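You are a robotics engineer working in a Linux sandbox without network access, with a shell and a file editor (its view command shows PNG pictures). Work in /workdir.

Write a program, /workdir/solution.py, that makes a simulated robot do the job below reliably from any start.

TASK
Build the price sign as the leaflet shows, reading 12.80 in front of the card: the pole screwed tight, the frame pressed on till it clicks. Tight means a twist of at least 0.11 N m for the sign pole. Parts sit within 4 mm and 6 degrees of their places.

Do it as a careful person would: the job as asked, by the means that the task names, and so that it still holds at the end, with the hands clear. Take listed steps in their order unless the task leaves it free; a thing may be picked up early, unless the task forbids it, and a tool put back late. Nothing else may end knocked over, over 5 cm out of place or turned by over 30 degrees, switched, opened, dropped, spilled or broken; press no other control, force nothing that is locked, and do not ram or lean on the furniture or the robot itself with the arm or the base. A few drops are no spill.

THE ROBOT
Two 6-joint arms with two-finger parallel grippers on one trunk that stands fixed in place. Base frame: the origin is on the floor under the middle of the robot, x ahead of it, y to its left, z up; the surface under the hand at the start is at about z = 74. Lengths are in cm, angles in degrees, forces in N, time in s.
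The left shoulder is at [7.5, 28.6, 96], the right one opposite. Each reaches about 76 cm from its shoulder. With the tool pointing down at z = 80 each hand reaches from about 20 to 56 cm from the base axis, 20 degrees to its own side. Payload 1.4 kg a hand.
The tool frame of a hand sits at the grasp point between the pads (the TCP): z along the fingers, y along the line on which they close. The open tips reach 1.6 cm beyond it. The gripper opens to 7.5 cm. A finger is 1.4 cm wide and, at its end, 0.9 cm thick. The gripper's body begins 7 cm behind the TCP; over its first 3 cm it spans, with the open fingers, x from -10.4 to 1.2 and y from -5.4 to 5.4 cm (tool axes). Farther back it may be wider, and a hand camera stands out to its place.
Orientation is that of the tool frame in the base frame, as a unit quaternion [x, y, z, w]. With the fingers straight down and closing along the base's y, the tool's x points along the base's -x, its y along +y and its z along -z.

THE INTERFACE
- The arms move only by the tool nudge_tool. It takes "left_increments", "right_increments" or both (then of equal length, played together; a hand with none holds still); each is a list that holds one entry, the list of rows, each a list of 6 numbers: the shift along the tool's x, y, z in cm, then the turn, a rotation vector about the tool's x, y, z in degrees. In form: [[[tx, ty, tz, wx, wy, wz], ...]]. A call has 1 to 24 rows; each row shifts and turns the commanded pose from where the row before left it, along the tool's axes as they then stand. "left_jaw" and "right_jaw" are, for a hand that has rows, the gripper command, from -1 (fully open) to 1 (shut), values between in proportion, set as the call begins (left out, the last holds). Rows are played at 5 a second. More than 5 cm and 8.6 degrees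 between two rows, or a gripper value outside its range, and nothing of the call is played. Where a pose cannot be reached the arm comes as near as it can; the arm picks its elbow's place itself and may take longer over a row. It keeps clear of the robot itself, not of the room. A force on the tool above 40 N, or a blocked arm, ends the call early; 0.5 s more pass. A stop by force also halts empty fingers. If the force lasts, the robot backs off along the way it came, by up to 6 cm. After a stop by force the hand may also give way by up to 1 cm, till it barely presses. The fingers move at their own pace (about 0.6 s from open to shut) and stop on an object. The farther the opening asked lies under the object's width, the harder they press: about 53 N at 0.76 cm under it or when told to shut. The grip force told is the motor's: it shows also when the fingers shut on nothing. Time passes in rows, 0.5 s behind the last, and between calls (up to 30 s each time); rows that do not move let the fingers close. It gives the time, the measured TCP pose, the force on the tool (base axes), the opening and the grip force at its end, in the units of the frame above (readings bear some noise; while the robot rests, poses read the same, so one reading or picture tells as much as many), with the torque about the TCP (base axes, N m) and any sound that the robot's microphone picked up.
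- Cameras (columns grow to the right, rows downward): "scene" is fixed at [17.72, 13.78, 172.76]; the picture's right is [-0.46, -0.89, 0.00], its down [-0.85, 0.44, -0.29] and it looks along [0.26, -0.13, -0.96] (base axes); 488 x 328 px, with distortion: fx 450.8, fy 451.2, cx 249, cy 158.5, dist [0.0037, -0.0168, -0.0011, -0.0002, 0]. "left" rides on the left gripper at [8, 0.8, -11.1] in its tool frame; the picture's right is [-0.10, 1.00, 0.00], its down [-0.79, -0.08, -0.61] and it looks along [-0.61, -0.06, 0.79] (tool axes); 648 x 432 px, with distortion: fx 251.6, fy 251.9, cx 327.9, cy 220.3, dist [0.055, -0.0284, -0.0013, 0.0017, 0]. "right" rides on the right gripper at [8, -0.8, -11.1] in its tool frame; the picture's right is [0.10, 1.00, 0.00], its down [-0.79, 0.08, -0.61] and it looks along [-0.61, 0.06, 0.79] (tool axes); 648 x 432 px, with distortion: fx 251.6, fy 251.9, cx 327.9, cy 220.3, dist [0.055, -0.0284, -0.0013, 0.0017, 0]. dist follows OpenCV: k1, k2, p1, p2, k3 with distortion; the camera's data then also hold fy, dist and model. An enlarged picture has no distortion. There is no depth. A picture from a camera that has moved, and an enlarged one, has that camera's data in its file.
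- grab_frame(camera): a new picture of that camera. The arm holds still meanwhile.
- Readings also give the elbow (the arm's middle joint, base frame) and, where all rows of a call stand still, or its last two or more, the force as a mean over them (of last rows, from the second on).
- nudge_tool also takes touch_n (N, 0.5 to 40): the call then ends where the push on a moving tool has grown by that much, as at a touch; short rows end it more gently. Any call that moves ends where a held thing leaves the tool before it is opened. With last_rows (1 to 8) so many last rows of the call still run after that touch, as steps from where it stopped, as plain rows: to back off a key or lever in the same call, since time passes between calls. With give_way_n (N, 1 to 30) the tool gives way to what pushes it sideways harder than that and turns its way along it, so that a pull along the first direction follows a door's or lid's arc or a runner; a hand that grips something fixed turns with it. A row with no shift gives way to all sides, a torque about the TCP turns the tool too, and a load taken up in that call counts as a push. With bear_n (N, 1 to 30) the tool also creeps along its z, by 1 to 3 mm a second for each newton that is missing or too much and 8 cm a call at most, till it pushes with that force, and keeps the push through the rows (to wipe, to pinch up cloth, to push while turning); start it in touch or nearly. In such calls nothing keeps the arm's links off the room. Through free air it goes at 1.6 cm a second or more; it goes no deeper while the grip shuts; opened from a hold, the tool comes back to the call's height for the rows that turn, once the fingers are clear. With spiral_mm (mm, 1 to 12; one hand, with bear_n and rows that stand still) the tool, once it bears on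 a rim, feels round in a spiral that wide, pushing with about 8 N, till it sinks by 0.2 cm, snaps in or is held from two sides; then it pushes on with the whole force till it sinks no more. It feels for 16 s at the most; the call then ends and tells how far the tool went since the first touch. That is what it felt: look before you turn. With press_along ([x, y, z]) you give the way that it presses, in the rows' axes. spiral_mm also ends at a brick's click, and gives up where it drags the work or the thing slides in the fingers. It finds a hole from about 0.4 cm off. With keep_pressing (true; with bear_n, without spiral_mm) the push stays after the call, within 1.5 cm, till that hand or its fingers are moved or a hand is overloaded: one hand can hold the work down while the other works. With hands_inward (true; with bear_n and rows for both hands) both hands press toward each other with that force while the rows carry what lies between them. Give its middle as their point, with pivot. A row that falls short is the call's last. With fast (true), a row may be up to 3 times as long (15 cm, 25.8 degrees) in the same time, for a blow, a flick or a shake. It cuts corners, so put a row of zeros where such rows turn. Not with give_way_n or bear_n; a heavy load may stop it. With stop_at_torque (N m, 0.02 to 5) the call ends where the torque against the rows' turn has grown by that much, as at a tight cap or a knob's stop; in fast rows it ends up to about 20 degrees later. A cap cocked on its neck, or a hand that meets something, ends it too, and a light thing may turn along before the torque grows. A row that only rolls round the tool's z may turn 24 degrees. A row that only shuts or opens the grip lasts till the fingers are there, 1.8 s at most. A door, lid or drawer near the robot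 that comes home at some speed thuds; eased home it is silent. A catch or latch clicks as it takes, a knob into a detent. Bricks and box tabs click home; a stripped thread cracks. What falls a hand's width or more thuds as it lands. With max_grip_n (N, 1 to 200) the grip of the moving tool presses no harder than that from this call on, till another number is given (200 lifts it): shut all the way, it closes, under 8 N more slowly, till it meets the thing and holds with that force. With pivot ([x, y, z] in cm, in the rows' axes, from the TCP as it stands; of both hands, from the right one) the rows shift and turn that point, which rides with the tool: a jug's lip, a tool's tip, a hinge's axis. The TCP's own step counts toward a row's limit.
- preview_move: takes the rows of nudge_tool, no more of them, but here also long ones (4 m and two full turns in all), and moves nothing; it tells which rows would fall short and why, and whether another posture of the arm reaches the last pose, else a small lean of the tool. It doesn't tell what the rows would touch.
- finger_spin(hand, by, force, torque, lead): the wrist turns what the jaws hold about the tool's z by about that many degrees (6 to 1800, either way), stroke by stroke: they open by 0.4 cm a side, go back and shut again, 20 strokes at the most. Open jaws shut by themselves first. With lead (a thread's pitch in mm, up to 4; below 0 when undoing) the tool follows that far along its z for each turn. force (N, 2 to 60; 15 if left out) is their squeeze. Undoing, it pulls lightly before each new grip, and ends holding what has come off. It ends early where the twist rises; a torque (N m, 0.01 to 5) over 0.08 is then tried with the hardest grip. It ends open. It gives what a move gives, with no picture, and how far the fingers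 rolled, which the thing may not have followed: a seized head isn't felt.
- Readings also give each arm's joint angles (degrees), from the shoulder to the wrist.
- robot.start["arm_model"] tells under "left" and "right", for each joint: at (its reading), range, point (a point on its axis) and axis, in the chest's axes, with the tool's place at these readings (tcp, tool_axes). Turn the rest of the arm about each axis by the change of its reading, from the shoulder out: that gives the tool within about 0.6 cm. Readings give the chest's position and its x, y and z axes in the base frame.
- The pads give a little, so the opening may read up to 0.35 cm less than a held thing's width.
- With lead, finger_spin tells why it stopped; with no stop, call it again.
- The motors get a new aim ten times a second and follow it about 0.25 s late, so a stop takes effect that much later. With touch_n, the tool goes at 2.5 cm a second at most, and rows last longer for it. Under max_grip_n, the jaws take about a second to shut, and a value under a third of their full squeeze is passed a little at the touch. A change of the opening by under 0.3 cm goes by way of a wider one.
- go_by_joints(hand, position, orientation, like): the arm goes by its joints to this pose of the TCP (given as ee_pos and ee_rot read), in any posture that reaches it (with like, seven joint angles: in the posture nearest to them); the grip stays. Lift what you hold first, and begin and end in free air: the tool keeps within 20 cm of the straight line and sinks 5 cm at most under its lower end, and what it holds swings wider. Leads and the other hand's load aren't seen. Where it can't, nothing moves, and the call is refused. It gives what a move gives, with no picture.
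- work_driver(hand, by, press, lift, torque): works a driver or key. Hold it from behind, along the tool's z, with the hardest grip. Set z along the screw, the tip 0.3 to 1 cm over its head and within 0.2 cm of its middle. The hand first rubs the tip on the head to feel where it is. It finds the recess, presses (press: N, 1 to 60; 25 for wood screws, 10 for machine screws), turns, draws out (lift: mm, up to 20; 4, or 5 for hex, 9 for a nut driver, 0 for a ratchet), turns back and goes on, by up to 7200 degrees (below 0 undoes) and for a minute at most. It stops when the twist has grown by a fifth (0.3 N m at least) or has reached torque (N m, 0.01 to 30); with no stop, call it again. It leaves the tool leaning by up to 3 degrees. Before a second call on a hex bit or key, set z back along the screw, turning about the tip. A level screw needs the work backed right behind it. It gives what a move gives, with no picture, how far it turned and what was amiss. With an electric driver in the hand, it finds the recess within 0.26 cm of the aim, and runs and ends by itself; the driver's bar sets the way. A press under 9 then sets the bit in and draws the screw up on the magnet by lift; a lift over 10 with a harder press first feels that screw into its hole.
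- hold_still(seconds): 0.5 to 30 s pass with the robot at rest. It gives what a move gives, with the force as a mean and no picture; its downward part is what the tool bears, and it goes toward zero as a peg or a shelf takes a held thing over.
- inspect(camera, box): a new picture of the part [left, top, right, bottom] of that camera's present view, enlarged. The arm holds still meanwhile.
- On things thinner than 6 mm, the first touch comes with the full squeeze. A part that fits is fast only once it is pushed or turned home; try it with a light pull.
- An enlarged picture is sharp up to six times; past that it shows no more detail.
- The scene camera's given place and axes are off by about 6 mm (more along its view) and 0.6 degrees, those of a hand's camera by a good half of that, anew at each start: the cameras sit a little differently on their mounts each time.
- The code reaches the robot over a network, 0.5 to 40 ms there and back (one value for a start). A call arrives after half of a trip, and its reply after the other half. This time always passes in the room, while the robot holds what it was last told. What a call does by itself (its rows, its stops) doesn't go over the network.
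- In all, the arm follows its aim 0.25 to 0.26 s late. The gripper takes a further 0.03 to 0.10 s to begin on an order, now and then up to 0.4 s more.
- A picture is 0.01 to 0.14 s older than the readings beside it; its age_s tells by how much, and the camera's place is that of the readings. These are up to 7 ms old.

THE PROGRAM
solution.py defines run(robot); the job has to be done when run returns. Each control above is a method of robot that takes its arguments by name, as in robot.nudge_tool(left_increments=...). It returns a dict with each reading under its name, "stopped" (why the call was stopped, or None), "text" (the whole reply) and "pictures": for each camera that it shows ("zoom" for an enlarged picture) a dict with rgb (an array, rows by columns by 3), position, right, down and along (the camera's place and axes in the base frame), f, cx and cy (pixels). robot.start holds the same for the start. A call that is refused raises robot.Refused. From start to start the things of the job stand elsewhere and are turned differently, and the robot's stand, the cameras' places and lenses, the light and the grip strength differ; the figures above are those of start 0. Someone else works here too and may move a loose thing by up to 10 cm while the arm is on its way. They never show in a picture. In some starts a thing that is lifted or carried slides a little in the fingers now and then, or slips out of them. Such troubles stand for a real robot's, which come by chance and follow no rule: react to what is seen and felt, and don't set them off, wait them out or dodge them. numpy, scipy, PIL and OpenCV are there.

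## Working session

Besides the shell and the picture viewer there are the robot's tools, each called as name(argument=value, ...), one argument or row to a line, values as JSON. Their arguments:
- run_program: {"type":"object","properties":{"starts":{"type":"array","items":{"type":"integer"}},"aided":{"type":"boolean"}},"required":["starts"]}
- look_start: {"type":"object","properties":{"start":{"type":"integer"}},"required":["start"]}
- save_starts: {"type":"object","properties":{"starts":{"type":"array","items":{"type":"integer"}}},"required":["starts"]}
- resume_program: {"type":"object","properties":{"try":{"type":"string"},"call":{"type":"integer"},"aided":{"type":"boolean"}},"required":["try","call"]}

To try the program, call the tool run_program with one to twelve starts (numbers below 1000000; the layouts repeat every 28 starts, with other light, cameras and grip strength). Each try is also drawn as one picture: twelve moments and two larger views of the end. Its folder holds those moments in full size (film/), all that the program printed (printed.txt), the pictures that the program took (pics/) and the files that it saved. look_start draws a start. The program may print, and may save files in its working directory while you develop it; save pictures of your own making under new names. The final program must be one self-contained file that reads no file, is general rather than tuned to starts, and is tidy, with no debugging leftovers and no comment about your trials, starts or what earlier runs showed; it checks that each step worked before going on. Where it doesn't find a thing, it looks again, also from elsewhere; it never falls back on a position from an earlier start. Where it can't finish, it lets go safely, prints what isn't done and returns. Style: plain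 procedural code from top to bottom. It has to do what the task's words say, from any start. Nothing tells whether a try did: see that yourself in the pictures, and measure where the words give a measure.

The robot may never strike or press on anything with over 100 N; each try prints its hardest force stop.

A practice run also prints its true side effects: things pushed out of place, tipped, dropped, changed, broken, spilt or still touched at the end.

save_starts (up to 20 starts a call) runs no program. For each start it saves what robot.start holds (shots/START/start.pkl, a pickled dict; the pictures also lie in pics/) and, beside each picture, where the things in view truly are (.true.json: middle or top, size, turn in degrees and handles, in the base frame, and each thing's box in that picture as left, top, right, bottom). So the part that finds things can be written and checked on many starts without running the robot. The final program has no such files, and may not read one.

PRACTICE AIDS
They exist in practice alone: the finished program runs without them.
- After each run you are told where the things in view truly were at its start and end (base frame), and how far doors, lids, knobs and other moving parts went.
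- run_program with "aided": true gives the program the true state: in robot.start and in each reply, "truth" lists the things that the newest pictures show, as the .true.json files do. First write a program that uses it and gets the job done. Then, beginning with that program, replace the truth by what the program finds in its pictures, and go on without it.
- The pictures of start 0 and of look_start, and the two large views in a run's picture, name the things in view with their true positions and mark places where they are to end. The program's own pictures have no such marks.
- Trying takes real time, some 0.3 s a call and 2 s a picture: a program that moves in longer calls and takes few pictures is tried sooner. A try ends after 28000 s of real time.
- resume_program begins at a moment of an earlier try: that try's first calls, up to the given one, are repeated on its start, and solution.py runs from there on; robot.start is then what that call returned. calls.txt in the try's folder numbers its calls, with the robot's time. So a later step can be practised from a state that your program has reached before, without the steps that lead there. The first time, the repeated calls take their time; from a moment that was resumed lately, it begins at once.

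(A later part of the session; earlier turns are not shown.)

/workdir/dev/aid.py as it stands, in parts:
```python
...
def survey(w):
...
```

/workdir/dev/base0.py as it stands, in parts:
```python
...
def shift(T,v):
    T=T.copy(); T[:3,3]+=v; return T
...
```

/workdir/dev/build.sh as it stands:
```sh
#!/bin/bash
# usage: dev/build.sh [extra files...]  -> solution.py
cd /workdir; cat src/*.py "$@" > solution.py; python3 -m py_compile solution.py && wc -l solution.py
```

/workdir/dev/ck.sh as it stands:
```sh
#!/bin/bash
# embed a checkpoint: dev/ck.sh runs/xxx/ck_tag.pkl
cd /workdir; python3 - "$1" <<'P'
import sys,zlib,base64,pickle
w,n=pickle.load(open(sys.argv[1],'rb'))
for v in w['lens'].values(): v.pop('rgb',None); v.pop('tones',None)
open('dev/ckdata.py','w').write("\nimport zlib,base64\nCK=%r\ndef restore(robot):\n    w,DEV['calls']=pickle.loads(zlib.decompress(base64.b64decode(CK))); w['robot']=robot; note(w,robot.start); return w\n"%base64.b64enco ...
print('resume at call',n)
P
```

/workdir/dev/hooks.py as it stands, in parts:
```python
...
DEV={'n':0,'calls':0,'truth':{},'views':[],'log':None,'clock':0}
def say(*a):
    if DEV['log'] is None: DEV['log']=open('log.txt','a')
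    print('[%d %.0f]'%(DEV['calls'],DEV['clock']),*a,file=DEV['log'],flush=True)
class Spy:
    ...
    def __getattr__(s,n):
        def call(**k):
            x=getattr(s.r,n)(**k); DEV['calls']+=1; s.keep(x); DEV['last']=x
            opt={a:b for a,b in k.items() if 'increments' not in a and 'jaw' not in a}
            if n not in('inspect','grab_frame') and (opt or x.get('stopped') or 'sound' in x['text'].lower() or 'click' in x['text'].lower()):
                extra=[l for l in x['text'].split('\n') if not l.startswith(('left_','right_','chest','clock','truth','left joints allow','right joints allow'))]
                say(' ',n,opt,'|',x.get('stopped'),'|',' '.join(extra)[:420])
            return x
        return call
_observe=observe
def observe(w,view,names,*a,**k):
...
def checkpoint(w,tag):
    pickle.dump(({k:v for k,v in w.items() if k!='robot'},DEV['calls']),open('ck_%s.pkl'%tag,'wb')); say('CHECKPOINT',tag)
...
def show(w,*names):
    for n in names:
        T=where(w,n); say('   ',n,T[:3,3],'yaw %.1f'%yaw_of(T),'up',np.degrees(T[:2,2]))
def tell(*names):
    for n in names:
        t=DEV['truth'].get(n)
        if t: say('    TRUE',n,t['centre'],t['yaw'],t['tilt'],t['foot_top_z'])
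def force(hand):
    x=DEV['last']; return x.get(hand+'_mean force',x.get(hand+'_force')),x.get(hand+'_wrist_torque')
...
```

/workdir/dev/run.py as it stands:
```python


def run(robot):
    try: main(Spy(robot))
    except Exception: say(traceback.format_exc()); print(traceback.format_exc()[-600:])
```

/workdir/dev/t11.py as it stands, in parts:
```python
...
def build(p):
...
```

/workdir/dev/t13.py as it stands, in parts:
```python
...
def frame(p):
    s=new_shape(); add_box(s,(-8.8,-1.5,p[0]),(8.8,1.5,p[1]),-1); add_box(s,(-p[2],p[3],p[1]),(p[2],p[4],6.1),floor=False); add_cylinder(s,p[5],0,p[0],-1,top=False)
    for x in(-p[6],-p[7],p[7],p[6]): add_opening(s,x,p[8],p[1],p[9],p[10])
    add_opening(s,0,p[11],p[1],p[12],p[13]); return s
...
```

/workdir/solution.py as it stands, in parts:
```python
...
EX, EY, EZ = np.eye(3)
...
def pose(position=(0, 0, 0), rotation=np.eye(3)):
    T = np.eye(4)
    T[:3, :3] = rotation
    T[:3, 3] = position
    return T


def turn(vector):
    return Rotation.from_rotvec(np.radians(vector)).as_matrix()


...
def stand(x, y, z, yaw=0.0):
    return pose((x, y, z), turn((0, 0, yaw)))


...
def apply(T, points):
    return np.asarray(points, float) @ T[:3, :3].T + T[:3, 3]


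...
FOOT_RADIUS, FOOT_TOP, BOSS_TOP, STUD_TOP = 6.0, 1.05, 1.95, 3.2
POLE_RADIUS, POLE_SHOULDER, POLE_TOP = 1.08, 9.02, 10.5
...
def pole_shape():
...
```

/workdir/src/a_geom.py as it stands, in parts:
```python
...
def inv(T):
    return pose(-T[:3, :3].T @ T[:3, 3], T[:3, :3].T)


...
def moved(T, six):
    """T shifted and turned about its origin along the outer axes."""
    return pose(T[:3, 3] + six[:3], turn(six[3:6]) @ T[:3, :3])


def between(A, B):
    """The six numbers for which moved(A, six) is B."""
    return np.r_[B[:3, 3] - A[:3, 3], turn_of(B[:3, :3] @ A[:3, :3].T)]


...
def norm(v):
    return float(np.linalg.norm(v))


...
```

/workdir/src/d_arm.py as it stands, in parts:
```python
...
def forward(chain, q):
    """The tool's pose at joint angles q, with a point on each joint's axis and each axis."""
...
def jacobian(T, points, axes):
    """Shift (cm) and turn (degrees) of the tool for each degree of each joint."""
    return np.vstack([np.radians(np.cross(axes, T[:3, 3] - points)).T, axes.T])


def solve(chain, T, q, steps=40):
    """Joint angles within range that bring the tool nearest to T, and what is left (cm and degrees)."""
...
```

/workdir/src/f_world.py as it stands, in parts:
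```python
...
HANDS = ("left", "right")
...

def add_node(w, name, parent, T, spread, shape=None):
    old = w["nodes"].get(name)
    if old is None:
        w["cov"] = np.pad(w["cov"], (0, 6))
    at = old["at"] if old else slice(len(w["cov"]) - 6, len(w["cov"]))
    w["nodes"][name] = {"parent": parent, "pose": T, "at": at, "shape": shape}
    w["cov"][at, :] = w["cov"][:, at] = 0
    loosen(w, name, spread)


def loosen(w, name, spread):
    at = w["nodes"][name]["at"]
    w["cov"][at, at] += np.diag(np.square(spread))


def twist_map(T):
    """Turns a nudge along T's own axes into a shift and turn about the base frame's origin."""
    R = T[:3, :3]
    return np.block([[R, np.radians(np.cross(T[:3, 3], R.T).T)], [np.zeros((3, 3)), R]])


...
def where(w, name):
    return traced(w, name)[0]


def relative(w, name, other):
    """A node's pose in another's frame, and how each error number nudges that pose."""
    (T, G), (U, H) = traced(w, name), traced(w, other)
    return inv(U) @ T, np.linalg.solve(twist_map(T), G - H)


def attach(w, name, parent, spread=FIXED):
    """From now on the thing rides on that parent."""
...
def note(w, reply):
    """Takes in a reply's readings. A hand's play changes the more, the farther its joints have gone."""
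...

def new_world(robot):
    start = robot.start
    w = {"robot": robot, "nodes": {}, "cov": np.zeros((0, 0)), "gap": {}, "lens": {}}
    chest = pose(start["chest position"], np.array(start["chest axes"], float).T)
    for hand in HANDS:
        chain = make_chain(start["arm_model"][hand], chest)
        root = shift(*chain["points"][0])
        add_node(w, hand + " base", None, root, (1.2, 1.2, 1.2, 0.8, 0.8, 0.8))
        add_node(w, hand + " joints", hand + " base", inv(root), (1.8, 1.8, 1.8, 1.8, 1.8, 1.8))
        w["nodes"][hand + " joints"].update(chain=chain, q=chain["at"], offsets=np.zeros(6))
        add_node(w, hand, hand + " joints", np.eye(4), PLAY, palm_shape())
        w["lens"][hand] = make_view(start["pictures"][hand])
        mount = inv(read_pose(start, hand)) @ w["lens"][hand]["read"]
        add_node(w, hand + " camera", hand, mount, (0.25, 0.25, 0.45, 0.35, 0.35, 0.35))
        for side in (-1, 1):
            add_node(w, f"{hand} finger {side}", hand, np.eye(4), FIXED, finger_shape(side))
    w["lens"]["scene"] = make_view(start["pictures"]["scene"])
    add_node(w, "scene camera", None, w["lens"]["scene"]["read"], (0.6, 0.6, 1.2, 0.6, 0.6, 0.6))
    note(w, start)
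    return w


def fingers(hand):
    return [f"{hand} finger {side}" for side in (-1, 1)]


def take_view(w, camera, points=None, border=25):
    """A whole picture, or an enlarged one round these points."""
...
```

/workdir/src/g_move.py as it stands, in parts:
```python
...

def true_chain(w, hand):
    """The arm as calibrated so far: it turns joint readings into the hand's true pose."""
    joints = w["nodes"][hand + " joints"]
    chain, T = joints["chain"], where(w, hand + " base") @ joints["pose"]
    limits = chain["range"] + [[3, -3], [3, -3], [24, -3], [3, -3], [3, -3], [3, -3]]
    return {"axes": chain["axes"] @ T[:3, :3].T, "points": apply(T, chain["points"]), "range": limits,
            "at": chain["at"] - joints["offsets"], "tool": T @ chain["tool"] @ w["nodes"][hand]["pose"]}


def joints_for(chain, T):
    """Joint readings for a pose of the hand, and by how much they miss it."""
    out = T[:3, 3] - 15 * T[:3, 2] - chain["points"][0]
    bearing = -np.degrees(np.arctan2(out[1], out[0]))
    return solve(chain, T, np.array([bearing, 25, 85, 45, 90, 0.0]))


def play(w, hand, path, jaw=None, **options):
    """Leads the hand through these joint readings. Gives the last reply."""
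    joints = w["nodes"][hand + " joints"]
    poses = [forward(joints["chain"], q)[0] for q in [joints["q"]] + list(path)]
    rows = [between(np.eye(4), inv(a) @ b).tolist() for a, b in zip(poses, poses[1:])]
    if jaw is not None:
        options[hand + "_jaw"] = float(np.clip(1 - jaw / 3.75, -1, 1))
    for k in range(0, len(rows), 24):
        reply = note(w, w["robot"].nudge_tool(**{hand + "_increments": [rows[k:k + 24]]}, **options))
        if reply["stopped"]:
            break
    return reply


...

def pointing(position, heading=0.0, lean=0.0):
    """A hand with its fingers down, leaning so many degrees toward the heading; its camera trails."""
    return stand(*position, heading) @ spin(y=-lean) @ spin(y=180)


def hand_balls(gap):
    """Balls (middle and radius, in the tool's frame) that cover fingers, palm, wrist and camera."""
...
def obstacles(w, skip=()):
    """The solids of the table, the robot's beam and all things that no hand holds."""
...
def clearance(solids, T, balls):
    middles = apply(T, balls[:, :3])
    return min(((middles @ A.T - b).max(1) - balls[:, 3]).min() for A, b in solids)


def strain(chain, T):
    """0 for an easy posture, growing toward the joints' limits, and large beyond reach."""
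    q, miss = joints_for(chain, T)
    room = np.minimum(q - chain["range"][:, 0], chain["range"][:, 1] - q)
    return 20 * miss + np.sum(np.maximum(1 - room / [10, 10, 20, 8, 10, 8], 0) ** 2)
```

```bash
cd /workdir && python3 - <<'E'
s=open('src/g_move.py').read()
i=s.index('def play('); j=s.index('def pointing(')
s=s[:i]+'''def play(w, hand, path, pushes=None, jaw=None, **options):
    """Leads the hand through these joint readings. The soft joints are aimed beyond them by the slack that
    friction and sag take, and by what the pushes (N, base axes) bend them. Gives the last reply."""
    arm, chain = w["arms"][hand], w["nodes"][hand + " joints"]["chain"]
    pushes = np.zeros((len(path), 3)) if pushes is None else pushes
    aims = [arm["aim"]]
    for q, push in zip(path, pushes):
        bend = np.degrees(np.degrees(jacobian(*forward(chain, q))[:3].T @ push) / 100 / STIFFNESS)
        aims.append(forward(chain, q + arm["slack"] + bend)[0])
    rows = []
    for a, b in zip(aims, aims[1:]):
        way = between(a, b)
        count = int(max(norm(way[:3]) / 4.8, norm(way[3:]) / 8.4)) + 1
        steps = [moved(a, way * k / count) for k in range(count + 1)]
        rows += [between(np.eye(4), inv(c) @ d).tolist() for c, d in zip(steps, steps[1:])]
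    if jaw is not None:
        options[hand + "_jaw"] = float(np.clip(1 - jaw / 3.75, -1, 1))
    arm.update(aim=aims[-1], goal=path[-1], push=pushes[-1])
    for k in range(0, len(rows), 24):
        reply = note(w, w["robot"].nudge_tool(**{hand + "_increments": [rows[k:k + 24]]}, **options))
        if reply["stopped"]:
            rest(w, hand)
            break
    return reply


def line(w, hand, T, step=1.0, push=(0, 0, 0), jaw=None, **options):
    """Straight to a pose, at so many cm (and four times as many degrees) a row."""
    chain, q, before = true_chain(w, hand), w["arms"][hand]["goal"], w["arms"][hand]["push"]
    now = forward(chain, q)[0]
    way, more = between(now, T), np.array(push) - before
    count = int(max(norm(way[:3]) / step, norm(way[3:]) / min(8, 4 * step), norm(more) / 3)) + 1
    shares = np.arange(1, count + 1) / count
    path = []
    for share in shares:
        q = solve(chain, moved(now, way * share), q)[0]
        path.append(q)
    return play(w, hand, path, before + shares[:, None] * more, jaw, **options)


def swing(w, hand, T, pace=1.0, jaw=None):
    """To a pose by the joints, easing in and out."""
    chain, q0 = true_chain(w, hand), w["arms"][hand]["goal"]
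    q1 = joints_for(chain, T)[0]
    w["arms"][hand]["slack"] *= 0.5
    for count in range(2, 200):
        t = np.linspace(0, 1, count + 1)
        path = q0 + (q1 - q0) * (0.6 * t + 0.4 * t * t * (3 - 2 * t))[:, None]
        poses = [forward(chain, q)[0] for q in path]
        steps = np.array([between(a, b) for a, b in zip(poses, poses[1:])])
        if max(np.linalg.norm(steps[:, :3], axis=1).max() / 4, np.linalg.norm(steps[:, 3:], axis=1).max() / 8) < pace:
            return play(w, hand, path[1:], None, jaw)


def settle(w, hand, T, within=0.08, tries=5):
    """In free air, takes up what friction and sag have left. Gives the distance that remains."""
    arm = w["arms"][hand]
    for _ in range(tries):
        miss = between(where(w, hand), T)
        if max(norm(miss[:3]), norm(miss[3:]) / 8) < within:
            break
        arm["slack"] = np.clip(arm["slack"] + arm["goal"] - w["nodes"][hand + " joints"]["q"], -3, 3)
        line(w, hand, T, 1.0, arm["push"])
    return norm(between(where(w, hand), T)[:3])


def set_jaw(w, hand, gap, **options):
    arm = w["arms"][hand]
    return play(w, hand, [arm["goal"]] * 3, [arm["push"]] * 3, gap, **options)


'''+s[j:]
s=s.replace("def true_chain(","STIFFNESS = np.array([80.0, 80, 80, 10, 10, 10])\n\n\ndef true_chain(",1)
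open('src/g_move.py','w').write(s)
s=open('src/f_world.py').read()
s=s.replace('"gap": {}, "lens": {}}','"gap": {}, "lens": {}, "arms": {}}')
s=s.replace('''    note(w, start)
    return w
''','''    note(w, start)
    for hand in HANDS:
        rest(w, hand)
    return w
''')
s=s.replace('''def new_world(''','''def rest(w, hand):
    """The arm's command is where the arm is, as at the start and after a stop."""
    joints = w["nodes"][hand + " joints"]
    w["arms"][hand] = {"aim": forward(joints["chain"], joints["q"])[0], "goal": joints["q"],
                       "slack": np.zeros(6), "push": np.zeros(3)}


def new_world(''')
open('src/f_world.py','w').write(s)
E
cat > dev/m2.py <<'E'
def main(robot):
    w=new_world(robot); survey(w); h='left'; F=where(w,'foot')[:3,3]
    def st(tag,T):
        q=w['nodes'][h+' joints']['q']; say(tag,'err',between(T,where(w,h)),'dq',q-w['arms'][h]['goal'],'F',force(h)[0])
    for head,lean,P in ((-30,0,F+[-11,0,0]),(40,0,F+[-11,0,0]),(-30,0,F+[9,2,0])):
        T=pointing(P+[0,0,1.6],head,lean); swing(w,h,shift(z=16)@T,jaw=0); line(w,h,shift(z=1)@T,2); st('arrive',shift(z=1)@T)
        for k in range(4): settle(w,h,shift(z=1)@T,.001,1); st('settle',shift(z=1)@T)
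        for f in (0,5,10,20,30,10,0):
            line(w,h,T,.3,(0,0,-f)); set_jaw(w,h,0); st('push %d'%f,T)
        line(w,h,shift(z=16)@T,2)
E
dev/build.sh dev/hooks.py dev/aid.py dev/run.py dev/m2.py
```

```text
848 solution.py
```

run_program(
  starts=[10],
  aided=true,
)

```text
start 10: the program ran to its end; ended at 102 s after 77 calls; force stops 0; side effects: none; picture: runs/015_start10/film.png
truly, at the start (base frame, cm): number one tile middle [37.2, -27.8, 77.6], turned -83.0 degrees; number two tile middle [30.3, -31.2, 77.6], turned -83.0 degrees; number eight tile middle [28.5, -15.7, 77.6], turned -83.0 degrees; number zero tile middle [36.0, -17.4, 77.6], turned -83.0 degrees; rice wine card middle [43.6, -25.6, 80.5], turned -89.0 degrees; sign pole middle [33.2, 21.1, 80.4], turned -112.0 degrees; number frame middle [42.0, 17.5, 78.2], turned -112.0 degrees; display hook middle [24.4, -50.1, 78.7], turned -90.0 degrees; display hook middle [24.4, -55.5, 78.7], turned -90.0 degrees; display hook middle [24.4, -60.9, 78.7], turned -90.0 degrees; hook holder middle [26.4, -55.5, 76.8], turned -90.0 degrees; sign foot middle [33.1, 0.5, 75.6], turned -90.0 degrees; peg board middle [37.9, 19.2, 75.2], turned -112.0 degrees; chalk box middle [22.6, -73.5, 79.3], turned -95.0 degrees; number three tile middle [29.1, -20.9, 77.6], turned -83.0 degrees; number five tile middle [29.7, -26.0, 77.6], turned -83.0 degrees
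truly, at the end (base frame, cm): number one tile middle [37.2, -27.8, 77.6], turned -83.0 degrees; number two tile middle [30.3, -31.2, 77.6], turned -83.0 degrees; number eight tile middle [28.5, -15.7, 77.6], turned -83.0 degrees; number zero tile middle [36.0, -17.4, 77.6], turned -83.0 degrees; rice wine card middle [43.6, -25.6, 80.5], turned -89.0 degrees; sign pole middle [33.2, 21.1, 80.4], turned -112.0 degrees; number frame middle [42.0, 17.5, 78.2], turned -112.0 degrees; sign foot middle [33.1, 0.5, 75.6], turned -90.0 degrees; number five tile middle [29.7, -26.0, 77.6], turned -83.0 degrees; number three tile middle [29.1, -20.9, 77.6], turned -83.0 degrees; number nine tile middle [36.6, -22.6, 77.6], turned -83.0 degrees; tile holder middle [33.0, -23.0, 75.0], turned -83.0 degrees; leaflet middle [59.8, 7.8, 87.3], turned -91.0 degrees; display hook middle [24.4, -50.1, 78.7], turned -90.0 degrees; card holder middle [43.6, -25.6, 75.2], turned -89.0 degrees; peg board middle [37.9, 19.2, 75.2], turned -112.0 degrees
```

```bash
cd /workdir && grep -v obs runs/015_start10/log.txt | cut -c1-250
```

```text
[14 23]     foot [33.03  0.41 74.01] yaw -90.0 up [-0. -0.]
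[14 23]     board [37.77 19.32 74.02] yaw -112.0 up [-0.01  0.  ]
[14 23]     pole [33.1  21.24 75.2 ] yaw -112.0 up [-0.19 -0.06]
[14 23]     frame [41.94 17.62 75.13] yaw -111.9 up [ 0.01 -0.34]
[14 23]     rack [ 32.93 -23.28  74.01] yaw -83.2 up [-0.01 -0.  ]
[14 23]     easel [ 43.62 -25.78  73.99] yaw -88.5 up [-0.01 -0.  ]
[14 23] [ 0.65  0.01  0.5  -1.01  2.1   2.88] [ 0.28 -0.32  0.99  0.56  0.02 -0.87]
[16 28] arrive err [ 0.18 -0.05  0.34 -0.3  -0.23 -0.07] dq [-0.17 -0.52 -0.12  0.26  0.03 -0.23] F [0.3, -0.2, 1.7]
[17 29] settle err [-0.02  0.08 -0.08  0.12 -0.   -0.08] dq [-0.    0.06  0.14 -0.1   0.07 -0.08] F [-2.4, 4.9, 2.7]
[18 30] settle err [-0.02  0.05 -0.11  0.01  0.03 -0.08] dq [-0.01  0.09  0.16 -0.23 -0.02 -0.09] F [-0.1, 1.4, -0.3]
[19 30] settle err [-0.02 -0.01 -0.06  0.01  0.03 -0.08] dq [ 0.04  0.11 -0.01 -0.07 -0.02 -0.04] F [-0.8, 0.9, -0.1]
[20 31] settle err [ 0.03 -0.02 -0.01  0.01  0.03 -0.08] dq [-0.02  0.1  -0.14  0.07 -0.02 -0.1 ] F [-0.6, 2.3, 0.3]
[22 34] push 0 err [ 0.07 -0.11  0.27  0.01  0.03 -0.08] dq [-0.01 -0.14 -0.54  0.7  -0.02 -0.09] F [-0.14, 0.78, 1.91]
[24 36] push 5 err [ 0.12 -0.12  0.24  0.08 -0.11  0.25] dq [-0.03 -0.08 -0.58  0.67  0.14  0.22] F [0.83, -0.53, 6.04]
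[26 38] push 10 err [ 0.12 -0.12  0.24  0.08 -0.11  0.25] dq [-0.03 -0.08 -0.58  0.67  0.14  0.22] F [1.22, -0.65, 5.01]
[28 39] push 20 err [ 0.12 -0.12  0.24  0.08 -0.11  0.25] dq [-0.03 -0.08 -0.58  0.67  0.14  0.22] F [1.24, -0.95, 4.9]
[30 41] push 30 err [ 0.12 -0.12  0.24  0.08 -0.11  0.25] dq [-0.03 -0.08 -0.58  0.67  0.14  0.22] F [0.96, -0.84, 4.71]
[32 44] push 10 err [-0.   -1.07  2.43 -2.03  1.61  0.46] dq [-0.3  -2.31 -2.65  4.11 -2.44  0.18] F [0.0, -0.18, -1.01]
[34 47] push 0 err [-0.07 -1.61  4.29 -3.32  2.48  0.56] dq [-0.45 -4.25 -4.23  7.01 -3.87  0.18] F [1.31, -1.7, -1.61]
[37 54] arrive err [ 0.21 -1.84  4.98 -4.19  2.04  0.4 ] dq [-0.55 -5.36 -4.72  7.93 -4.13 -0.03] F [0.2, 1.3, 1.5]
[38 55] settle err [-0.8   0.14  2.17  0.33  1.83 -0.26] dq [ 0.27 -3.14 -1.06  5.54 -1.29 -0.02] F [-2.2, 2.7, 1.7]
[39 56] settle err [-0.63  0.13  2.13  0.08  1.87 -0.  ] dq [-0.04 -3.02 -1.06  5.26 -1.46 -0.08] F [-0.1, -0.8, 0.2]
[40 56] settle err [-0.66  0.14  2.12  0.08  1.88 -0.11] dq [-0.01 -3.03 -1.01  5.22 -1.46 -0.16] F [0.3, -0.1, 0.5]
[41 57] settle err [-0.66  0.14  2.11  0.08  1.88 -0.11] dq [-0.01 -3.02 -1.    5.2  -1.46 -0.16] F [-0.1, 0.1, 0.6]
[43 60] push 0 err [-0.68  0.21  2.19  0.18  1.91  0.25] dq [-0.03 -3.35 -0.72  5.35 -1.43  0.18] F [0.15, -0.29, 0.82]
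[45 62] push 5 err [-0.81  1.03  1.41  2.03  1.43  0.14] dq [ 0.07 -2.68  0.23  4.93  0.04  0.18] F [-0.08, 0.43, 0.57]
[47 64] push 10 err [-1.06  1.98  0.48  4.23  1.31  0.25] dq [ 0.18 -1.63  1.15  4.66  1.42  0.42] F [-0.28, 0.33, 0.69]
[49 66] push 20 err [-1.03  2.19  0.27  4.67  1.09  0.14] dq [ 0.14 -1.4   1.35  4.47  1.86  0.29] F [0.28, -0.37, 3.4]
[51 68] push 30 err [-1.03  2.19  0.28  4.67  1.09  0.14] dq [ 0.14 -1.42  1.34  4.49  1.86  0.29] F [-0.26, 0.32, 3.51]
[53 71] push 10 err [-0.3  -0.61  2.63 -1.74  2.24  0.87] dq [-0.42 -3.38 -1.63  4.94 -2.84  0.45] F [-0.03, -0.33, -1.12]
[55 73] push 0 err [ 0.13 -2.18  4.62 -6.02  2.42  0.95] dq [-0.73 -5.54 -3.01  5.14 -5.51  0.44] F [-0.64, 0.36, -0.61]
[58 79] arrive err [-7.87 -6.67 10.12 -8.95  6.72 29.7 ] dq [  5.88 -18.47  12.63   1.82 -10.44  36.08] F [1.7, -1.8, 2.5]
[59 80] settle err [-5.49 -3.66  8.9  -8.07  2.89 30.26] dq [  2.4  -19.96  17.28  -2.18  -7.    33.06] F [10.2, -9.1, -0.1]
[60 81] settle err [-6.26 -3.5   9.18 -7.48  4.41 29.88] dq [  2.56 -20.31  17.51  -0.71  -7.9   32.78] F [2.8, -2.2, -2.1]
[61 82] settle err [-6.45 -3.48  9.18 -7.38  4.75 29.88] dq [  2.62 -20.42  17.75  -0.58  -8.1   32.81] F [1.9, 0.1, -0.2]
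[62 82] settle err [-6.79 -3.39  9.3  -7.11  5.64 29.97] dq [  2.6  -20.51  17.83   0.17  -8.66  32.84] F [-0.8, 1.2, -1.5]
[64 85] push 0 err [-6.75 -3.56  9.88 -7.55  5.4  29.86] dq [  2.7  -21.32  18.05   0.26  -8.72  32.89] F [0.44, -0.04, 0.47]
[66 87] push 5 err [-7.29 -3.72  8.23 -7.02  5.96 29.5 ] dq [  3.29 -20.23  20.07  -2.18  -8.86  33.06] F [-1.44, 1.24, 0.63]
[68 89] push 10 err [-7.81 -3.88  6.7  -6.46  6.26 29.5 ] dq [  3.92 -19.18  21.88  -4.51  -8.78  33.64] F [-0.54, 1.1, 0.47]
[70 92] push 20 err [-9.06 -4.18  3.66 -5.43  8.11 28.88] dq [  5.02 -16.17  24.2   -8.09  -9.74  33.97] F [1.17, -0.31, 0.16]
[72 94] push 30 err [-9.97 -4.5   2.04 -5.07  8.6  28.64] dq [  6.07 -14.95  26.05 -10.78  -9.96  34.74] F [2.85, -0.53, 5.91]
[74 98] push 10 err [-8.22 -4.08  6.1  -6.02  7.34 29.24] dq [  4.26 -18.09  21.57  -4.36  -9.42  33.65] F [-1.18, 0.78, -1.03]
[76 100] push 0 err [-7.19 -3.78  9.01 -6.93  6.3  29.72] dq [  3.17 -20.19  18.26  -0.13  -9.09  33.14] F [-0.52, -0.03, -1.3]
```

```bash
cd /workdir && python3 - <<'E'
s=open('dev/hooks.py').read()
i=s.index("            if n not in('inspect'"); j=s.index("            return x\n        return call")
s=s[:i]+"""            extra=[l for l in x['text'].split('\\n') if l.strip() and not l.startswith(('left_','right_','chest','clock','truth','left joints allow','right joints allow'))]
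            if n not in('inspect','grab_frame') and extra: say(' ',n,opt,'|','STOP' if x.get('stopped') else '',' '.join(extra)[:300],[k for k in x if not k.startswith(('left_','right_','chest','clock','truth','left joints allow','right joints allow','text','stopped','pictures'))])
"""+s[j:]
open('dev/hooks.py','w').write(s)
E
cat > dev/m2.py <<'E'
def main(robot):
    w=new_world(robot); survey(w); h='left'; F=where(w,'foot')[:3,3]
    def st(tag,T):
        q=w['nodes'][h+' joints']['q']; say(tag,'err',between(T,where(w,h)),'dq',q-w['arms'][h]['goal'],'F',force(h)[0],'aim z %.1f'%w['arms'][h]['aim'][2,3])
    for head,lean,P in ((-30,0,F+[0,0,3.2]),(40,0,F+[0,0,3.2]),(-30,0,F+[9,2,0])):
        T=pointing(P+[0,0,1.6],head,lean); swing(w,h,shift(z=12)@T,jaw=0); line(w,h,shift(z=1)@T,2); settle(w,h,shift(z=1)@T); st('arrive',shift(z=1)@T)
        for f in (0,5,10,15,20,10,0):
            line(w,h,T,.3,(0,0,-f)); set_jaw(w,h,0); st('push %d'%f,T)
        line(w,h,shift(z=12)@T,2); st('up',shift(z=12)@T); rest(w,h)
E
dev/build.sh dev/hooks.py dev/aid.py dev/run.py dev/m2.py
```

```text
846 solution.py
```

run_program(
  starts=[10],
  aided=true,
)

```text
start 10: the program ran to its end; ended at 100 s after 80 calls; force stops 0; side effects: none; picture: runs/016_start10/film.png
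truly, at the start (base frame, cm): number one tile middle [37.2, -27.8, 77.6], turned -83.0 degrees; number two tile middle [30.3, -31.2, 77.6], turned -83.0 degrees; number eight tile middle [28.5, -15.7, 77.6], turned -83.0 degrees; number zero tile middle [36.0, -17.4, 77.6], turned -83.0 degrees; rice wine card middle [43.6, -25.6, 80.5], turned -89.0 degrees; sign pole middle [33.2, 21.1, 80.4], turned -112.0 degrees; number frame middle [42.0, 17.5, 78.2], turned -112.0 degrees; display hook middle [24.4, -50.1, 78.7], turned -90.0 degrees; display hook middle [24.4, -55.5, 78.7], turned -90.0 degrees; display hook middle [24.4, -60.9, 78.7], turned -90.0 degrees; hook holder middle [26.4, -55.5, 76.8], turned -90.0 degrees; sign foot middle [33.1, 0.5, 75.6], turned -90.0 degrees; peg board middle [37.9, 19.2, 75.2], turned -112.0 degrees; chalk box middle [22.6, -73.5, 79.3], turned -95.0 degrees; number three tile middle [29.1, -20.9, 77.6], turned -83.0 degrees; number five tile middle [29.7, -26.0, 77.6], turned -83.0 degrees
truly, at the end (base frame, cm): number one tile middle [37.2, -27.8, 77.6], turned -83.0 degrees; number two tile middle [30.3, -31.2, 77.6], turned -83.0 degrees; number eight tile middle [28.5, -15.7, 77.6], turned -83.0 degrees; number zero tile middle [36.0, -17.4, 77.6], turned -83.0 degrees; rice wine card middle [43.6, -25.6, 80.5], turned -89.0 degrees; sign pole middle [33.2, 21.1, 80.4], turned -112.0 degrees; number frame middle [42.0, 17.5, 78.2], turned -112.0 degrees; sign foot middle [33.1, 0.5, 75.6], turned -90.0 degrees; leaflet middle [59.8, 7.8, 87.3], turned -91.0 degrees; peg board middle [37.9, 19.2, 75.2], turned -112.0 degrees; number five tile middle [29.7, -26.0, 77.6], turned -83.0 degrees; number three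 tile middle [29.1, -20.9, 77.6], turned -83.0 degrees; number nine tile middle [36.6, -22.6, 77.6], turned -83.0 degrees; tile holder middle [33.0, -23.0, 75.0], turned -83.0 degrees; display hook middle [24.4, -50.1, 78.7], turned -90.0 degrees; card holder middle [43.6, -25.6, 75.2], turned -89.0 degrees
```

```bash
cd /workdir && grep -v obs runs/016_start10/log.txt | tail -n +8| cut -c1-330
```

```text
[21 31] arrive err [-0.09  0.07 -0.03  0.19  0.21  0.2 ] dq [-0.01  0.05  0.05  0.18 -0.02  0.18] F [0.1, 0.5, -1.3] aim z 80.1
[23 33] push 0 err [-0.02 -0.06  0.64 -0.2  -0.27  0.09] dq [ 0.07 -0.91  0.03  0.54  0.06  0.17] F [1.06, -0.58, 0.49] aim z 79.1
[25 35] push 5 err [ 0.01 -0.01  0.25 -0.09 -0.31  0.06] dq [ 0.05 -0.49  0.22 -0.01  0.16  0.12] F [-1.98, 2.05, 4.04] aim z 77.9
[27 37] push 10 err [ 0.04 -0.    0.18  0.02 -0.34  0.06] dq [ 0.05 -0.33  0.11 -0.    0.26  0.12] F [-1.48, 1.88, 8.75] aim z 76.6
[29 40] push 15 err [ 0.06  0.04  0.11  0.02 -0.34  0.06] dq [-0.   -0.3   0.21 -0.14  0.26  0.06] F [1.54, -1.49, 14.1] aim z 75.4
[31 42] push 20 err [ 0.03  0.03  0.04  0.13 -0.37 -0.05] dq [ 0.09 -0.22  0.24 -0.19  0.36  0.05] F [-0.38, 0.76, 18.76] aim z 74.2
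[33 44] push 10 err [ 0.03 -0.    0.19  0.02 -0.34 -0.05] dq [ 0.07 -0.35  0.12  0.01  0.26  0.03] F [-0.43, 0.9, 8.9] aim z 76.6
[35 46] push 0 err [-0.05 -0.02  0.32 -0.05 -0.2  -0.16] dq [ 0.11 -0.52  0.13  0.21  0.1  -0.04] F [0.25, -0.19, 0.23] aim z 79.1
[36 48] up err [-0.14  0.02 -0.09  0.2   0.21 -0.17] dq [ 0.12  0.04  0.19  0.06 -0.02 -0.05] F [-2.2, 1.2, -2.9] aim z 91.1
[43 56] arrive err [ 0.05  0.1   0.04  0.14  0.01 -0.06] dq [-0.11  0.   -0.12  0.22  0.1  -0.17] F [-0.2, 0.7, 0.1] aim z 79.1
[45 59] push 0 err [ 0.16  0.04  0.28  0.07 -0.13 -0.06] dq [-0.14 -0.17 -0.46  0.58  0.14 -0.19] F [-0.79, 0.38, 2.28] aim z 78.1
[47 61] push 5 err [ 0.18  0.08  0.21  0.22 -0.2  -0.16] dq [-0.12 -0.09 -0.45  0.53  0.3  -0.29] F [0.59, -0.67, 6.52] aim z 76.9
[49 63] push 10 err [ 0.2   0.15  0.16  0.25 -0.31 -0.16] dq [-0.18 -0.14 -0.23  0.31  0.4  -0.34] F [1.96, -2.32, 11.43] aim z 75.7
[51 66] push 15 err [ 0.18  0.18  0.1   0.36 -0.28 -0.16] dq [-0.17 -0.06 -0.22  0.32  0.46 -0.33] F [-0.56, -0.53, 16.06] aim z 74.5
[53 68] push 20 err [ 0.15  0.2   0.03  0.47 -0.24 -0.31] dq [-0.13  0.04 -0.24  0.33  0.52 -0.44] F [-0.45, 0.31, 20.41] aim z 73.3
[55 70] push 10 err [ 0.18  0.13  0.15  0.22 -0.21 -0.2 ] dq [-0.17 -0.08 -0.31  0.39  0.3  -0.38] F [-0.44, 0.34, 11.01] aim z 75.7
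[57 72] push 0 err [ 0.15  0.07  0.31 -0.25  0.12  0.05] dq [-0.33 -0.25 -0.3   0.48 -0.27 -0.28] F [-1.3, 0.9, 1.22] aim z 78.1
[58 74] up err [ 0.16  0.04 -0.41  0.19  0.63  0.04] dq [-0.28  0.96 -0.49  0.14 -0.26 -0.26] F [1.8, -0.9, -1.6] aim z 90.2
[65 82] arrive err [ 0.29 -0.27  0.45 -0.52 -0.54 -0.17] dq [ 0.02 -0.13 -0.93  0.32 -0.1  -0.14] F [3.5, -2.1, -1.3] aim z 76.4
[67 85] push 0 err [ 0.18 -0.21  0.54 -0.35 -0.35 -0.06] dq [ 0.04 -0.34 -0.68  0.52 -0.07 -0.01] F [1.13, -0.32, 0.24] aim z 75.4
[69 87] push 5 err [ 0.24 -0.23  0.33 -0.62 -0.87 -0.16] dq [ 0.06 -0.77  0.57 -0.86  0.02 -0.09] F [-5.46, 4.27, 4.99] aim z 73.8
[71 89] push 10 err [ 0.24 -0.23  0.27 -0.41 -0.94 -0.16] dq [ 0.13 -0.6   0.4  -0.79  0.24 -0.02] F [-0.14, 0.46, 9.13] aim z 72.3
[73 91] push 15 err [ 0.21 -0.19  0.19 -0.48 -0.79 -0.16] dq [ 0.07 -0.57  0.52 -0.87  0.09 -0.08] F [-2.7, 1.95, 14.05] aim z 70.8
[75 94] push 20 err [ 0.21 -0.15  0.13 -0.41 -0.93 -0.05] dq [ 0.07 -0.68  0.88 -1.19  0.24  0.03] F [1.26, -0.85, 19.28] aim z 69.3
[77 96] push 10 err [ 0.22 -0.26  0.24 -0.37 -0.83 -0.16] dq [ 0.16 -0.43  0.11 -0.58  0.2   0.  ] F [-1.13, 1.28, 9.4] aim z 72.3
[79 98] push 0 err [ 0.17 -0.26  0.41 -0.34 -0.72 -0.06] dq [ 0.17 -0.57  0.01 -0.23  0.16  0.12] F [-2.52, 1.73, 0.14] aim z 75.4
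[80 100] up err [ 0.   -0.16  0.08 -0.42 -0.57 -0.06] dq [ 0.15 -1.11  1.84 -1.09  0.01  0.1 ] F [-8.6, 6.1, -2.8] aim z 87.4
```

```bash
cd /workdir
python3 - <<'E'
s=open('src/f_world.py').read()
i=s.index('def loosen('); j=s.index('def twist_map')
s=s[:i]+'''def loosen(w, name, spread, axes=None):
    """Adds doubt along and about the node's own axes, or those of a pose in its parent's frame."""
    node = w["nodes"][name]
    root = np.diag(spread)
    if axes is not None:
        root = np.linalg.solve(twist_map(inv(axes) @ node["pose"]), root)
    w["cov"][node["at"], node["at"]] += root @ root.T


'''+s[j:]
s=s.replace('''def add_node(w, name, parent, T, spread, shape=None):''','''def add_node(w, name, parent, T, spread, shape=None, axes=None):''').replace('''= 0
    loosen(w, name, spread)''','''= 0
    loosen(w, name, spread, axes)''')
open('src/f_world.py','w').write(s)
E
cat >> src/g_move.py <<'E'


def held_by(w, hand):
    return [name for name, node in w["nodes"].items()
            if node["parent"] == hand and node["shape"] and name not in fingers(hand)]


def travel(w, hand, T, jaw=None):
    """Through free air to a pose, by way of higher ones where something is in the way."""
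    chain, solids, now = true_chain(w, hand), obstacles(w), where(w, hand)
    balls = hand_balls(max(w["gap"][hand], jaw or 0))
    for name in held_by(w, hand):
        points = apply(w["nodes"][name]["pose"], w["nodes"][name]["shape"]["edges"][::3, :3])
        balls = np.vstack([balls, np.c_[points, np.full(len(points), 0.1)]])
    enough = min(2.0, clearance(solids, now, balls) - 0.3, clearance(solids, T, balls) - 0.3)
    best = (-np.inf, [T])
    for height in (0, 86, 89, 92, 95, 98, 101, 104):
        stops = [shift(z=height - U[2, 3]) @ U for U in (now, T) if U[2, 3] < height - 0.5] + [T]
        qs = [w["arms"][hand]["goal"]] + [joints_for(chain, U)[0] for U in stops]
        room = min(clearance(solids, forward(chain, a + (b - a) * t)[0], balls)
                   for a, b in zip(qs, qs[1:]) for t in np.linspace(0, 1, int(np.abs(b - a).max() / 3) + 2))
        if room > best[0] + 0.1:
            best = (room, stops)
        if room >= enough:
            break
    for U in best[1]:
        swing(w, hand, U, 0.6 if held_by(w, hand) else 1.0, jaw)
    if np.abs(w["nodes"][hand + " joints"]["q"] - w["arms"][hand]["goal"]).max() > 3.5:
        rest(w, hand)
        swing(w, hand, T, 0.5)
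E
cat > src/i_steps.py <<'E'


# ---------------------------------------------------------------- looking, gripping and letting go

def standing(w):
    return [name for name, node in w["nodes"].items()
            if node["shape"] and name not in HANDS and node["parent"] not in HANDS]


def box_corners(T, low, high):
    return apply(T, [(x, y, z) for x in (low[0], high[0]) for y in (low[1], high[1]) for z in (low[2], high[2])])


def outline(w, name):
    return apply(where(w, name), w["nodes"][name]["shape"]["edges"][:, :3])


def look(w, hand, points=None):
    """Fits all that is in view. Gives each thing's match."""
    return observe(w, take_view(w, hand, points), held_by(w, hand) + standing(w))


def raised(T, height):
    return shift(z=height) @ T


def bearing(w, hand, point):
    way = point[:2] - where(w, hand + " base")[:2, 3]
    return float(np.degrees(np.arctan2(way[1], way[0])))


def shut_on(w, hand, name, G, width):
    """Shuts the fingers on a thing. G is the hand's pose in the thing's frame; the pads square it up."""
    set_jaw(w, hand, 0, max_grip_n=200)
    if abs(w["gap"][hand] - width) > 0.3:
        set_jaw(w, hand, 0)
    if abs(w["gap"][hand] - width) > 0.3:
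        return False
    T = relative(w, name, hand)[0]
    T = pose(rotation=turn(np.degrees(np.cross(T[:3, :3] @ G[:3, 1], EY)))) @ T
    T = shift(y=-(T @ G)[1, 3]) @ T
    add_node(w, name, hand, T, (0.15, 0.03, 0.15, 0.7, 1.5, 0.7), w["nodes"][name]["shape"], np.eye(4))
    return True


def pick(w, hand, name, G, width, opening, height):
    """Comes down on a thing from that height and grips it."""
    travel(w, hand, raised(where(w, name) @ G, height), opening)
    look(w, hand)
    settle(w, hand, raised(where(w, name) @ G, height), 0.2)
    look(w, hand, outline(w, name))
    line(w, hand, where(w, name) @ G)
    settle(w, hand, where(w, name) @ G, 0.12)
    look(w, hand)
    settle(w, hand, where(w, name) @ G, 0.12)
    return shut_on(w, hand, name, G, width)


def hand_for(w, hand, name, T):
    """The hand's pose that brings the held thing to T."""
    return T @ inv(relative(w, name, hand)[0])


def upright_like(T, position):
    """At that position, upright, and turned as little as can be from T."""
    return pose(position, turn(np.degrees(np.cross(T[:3, 2], EZ))) @ T[:3, :3])


def twist_felt(w, hand):
    """The torque (N m) with which the wrist turns clockwise, from how far it lags behind its aim."""
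    return float(np.radians(w["nodes"][hand + " joints"]["q"][5] - w["arms"][hand]["goal"][5]) * STIFFNESS[5])
E
cat > dev/m3.py <<'E'
def do_pole(w,h='left'):
    P=where(w,'pole'); G=inv(P)@pointing(P[:3,3]+[0,0,7.7],bearing(w,h,P[:3,3])+(60 if P[0,3]<30 else 0))
    say('pick',pick(w,h,'pole',G,2.13,4.5,5),w['gap'])
    line(w,h,raised(where(w,h),3),.5); look(w,h,outline(w,'pole'))
    F=where(w,'foot'); b=bearing(w,h,F[:3,3])
    def over(up,head=b+95):
        U=pointing((0,0,0),head)@relative(w,'pole',h)[0]
        return hand_for(w,h,'pole',upright_like(U,apply(where(w,'foot'),(0,0,up))))
    travel(w,h,over(STUD_TOP+2.5)); look(w,h); settle(w,h,over(STUD_TOP+2.5),.2)
    line(w,h,over(STUD_TOP+.5),.5); settle(w,h,over(STUD_TOP+.5)); look(w,h,np.vstack([outline(w,'foot'),outline(w,'pole')])); say(settle(w,h,over(STUD_TOP+.4),.05))
    line(w,h,over(2.4),.15,(0,0,-2)); up=lambda: relative(w,'pole','foot')[0][:3,3]; say('down',up())
    if up()[2]>2.85:
        for r in (.25,.45):
            for a in np.radians(np.arange(0,361,60)): line(w,h,shift(r*np.cos(a),r*np.sin(a))@over(2.6),.15,(0,0,-1))
            say('wiggle',r,up())
            if up()[2]<2.85: break
    axis=lambda head: pointing(apply(where(w,'foot'),(0,0,2.2+7.7)),head)
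    add_node(w,'pole','foot',shift(z=2.3),(.02,.02,.15,.3,.3,0),pole_shape()); z0=where(w,h)[2,3]
    for stroke in range(8):
        here=where(w,h); centre=where(w,'foot')[:3,3]
        line(w,h,here,1,(0,0,-18))
        about=lambda a: stand(*centre,-a)@shift(*-centre)@here
        for part in (1,2):
            r=line(w,h,about(95*part),1.5,(0,0,-18),stop_at_torque=.2)
            say('stroke',stroke,'twist %.2f'%twist_felt(w,h),force(h),w['gap'][h])
            if r['stopped']: break
        if r['stopped']:
            look(w,h); tell('sign pole','sign foot'); here=where(w,h)
            for a in range(0,40,4):
                line(w,h,about(a),.5,(0,0,-18)); t=twist_felt(w,h); f=force(h); take_view(w,h,outline(w,'pole')); T=DEV['truth']; say(a,'twist %.2f'%t,f,T['sign pole']['yaw'],T['sign foot']['yaw'],w['gap'][h])
                if t>w['limit']: break
        line(w,h,where(w,h),1); set_jaw(w,h,3.6)
        if r['stopped']: break
        for a in (0,95): line(w,h,axis(b+a),2)
        look(w,h); settle(w,h,axis(b+95),.1); set_jaw(w,h,0); tell('sign pole','sign foot')
    line(w,h,raised(where(w,h),5),1); look(w,h); tell('sign pole','sign foot')
def do_frame(w,h='left'):
    chain=true_chain(w,h); F=where(w,'frame')
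    G=min((pointing((0,0,4.1),a) for a in (0,180)),key=lambda G:strain(chain,F@G)+(0 if G[0,0]<0 else .5))
    say('pick',pick(w,h,'frame',G,3,5.5,5),w['gap'],G[0,0])
    line(w,h,raised(where(w,h),3),.5); look(w,h)
    yaw=-90 if G[0,0]<0 else -120
    def over(up): return hand_for(w,h,'frame',stand(*apply(where(w,'pole'),(0,0,up)),yaw))
    travel(w,h,over(POLE_TOP+2)); look(w,h); settle(w,h,over(POLE_TOP+2),.2)
    line(w,h,over(POLE_TOP+.5),.5); settle(w,h,over(POLE_TOP+.5)); look(w,h); look(w,h,outline(w,'foot')); say(settle(w,h,over(POLE_TOP+.4),.05))
    up=lambda: relative(w,'frame','pole')[0][:3,3]
    line(w,h,over(9.6),.15,(0,0,-2)); say('down',up(),force(h)); 
    if up()[2]>10.2:
        for r in (.25,.45):
            for a in np.radians(np.arange(0,361,60)): line(w,h,shift(r*np.cos(a),r*np.sin(a))@over(9.9),.15,(0,0,-1))
            say('wiggle',r,up())
            if up()[2]<10.2: break
    checkpoint(w,'onpin')
    for f in (4,8,12,16,20,25,30):
        r=line(w,h,over(9.3),.15,(0,0,-f)); ff=force(h); take_view(w,h,outline(w,'pole')); say('press',f,up(),ff); tell('number frame')
        if 'click' in r['text']: break
    line(w,h,where(w,h),1); set_jaw(w,h,5); attach(w,'frame','pole',(.1,.1,.3,1,1,2)); line(w,h,raised(where(w,h),5),1); look(w,h); look(w,h,outline(w,'frame')); tell('number frame','sign pole','sign foot'); show(w,'frame','foot')
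def main(robot):
    w=new_world(robot); survey(w); w['limit']=.26 if robot.start['left_ee_pos'][0]!=26.32 else 2; checkpoint(w,'survey')
    do_pole(w); checkpoint(w,'pole')
    do_frame(w); checkpoint(w,'frame')
E
dev/build.sh dev/hooks.py dev/aid.py dev/run.py dev/m3.py
```

```text
1003 solution.py
```

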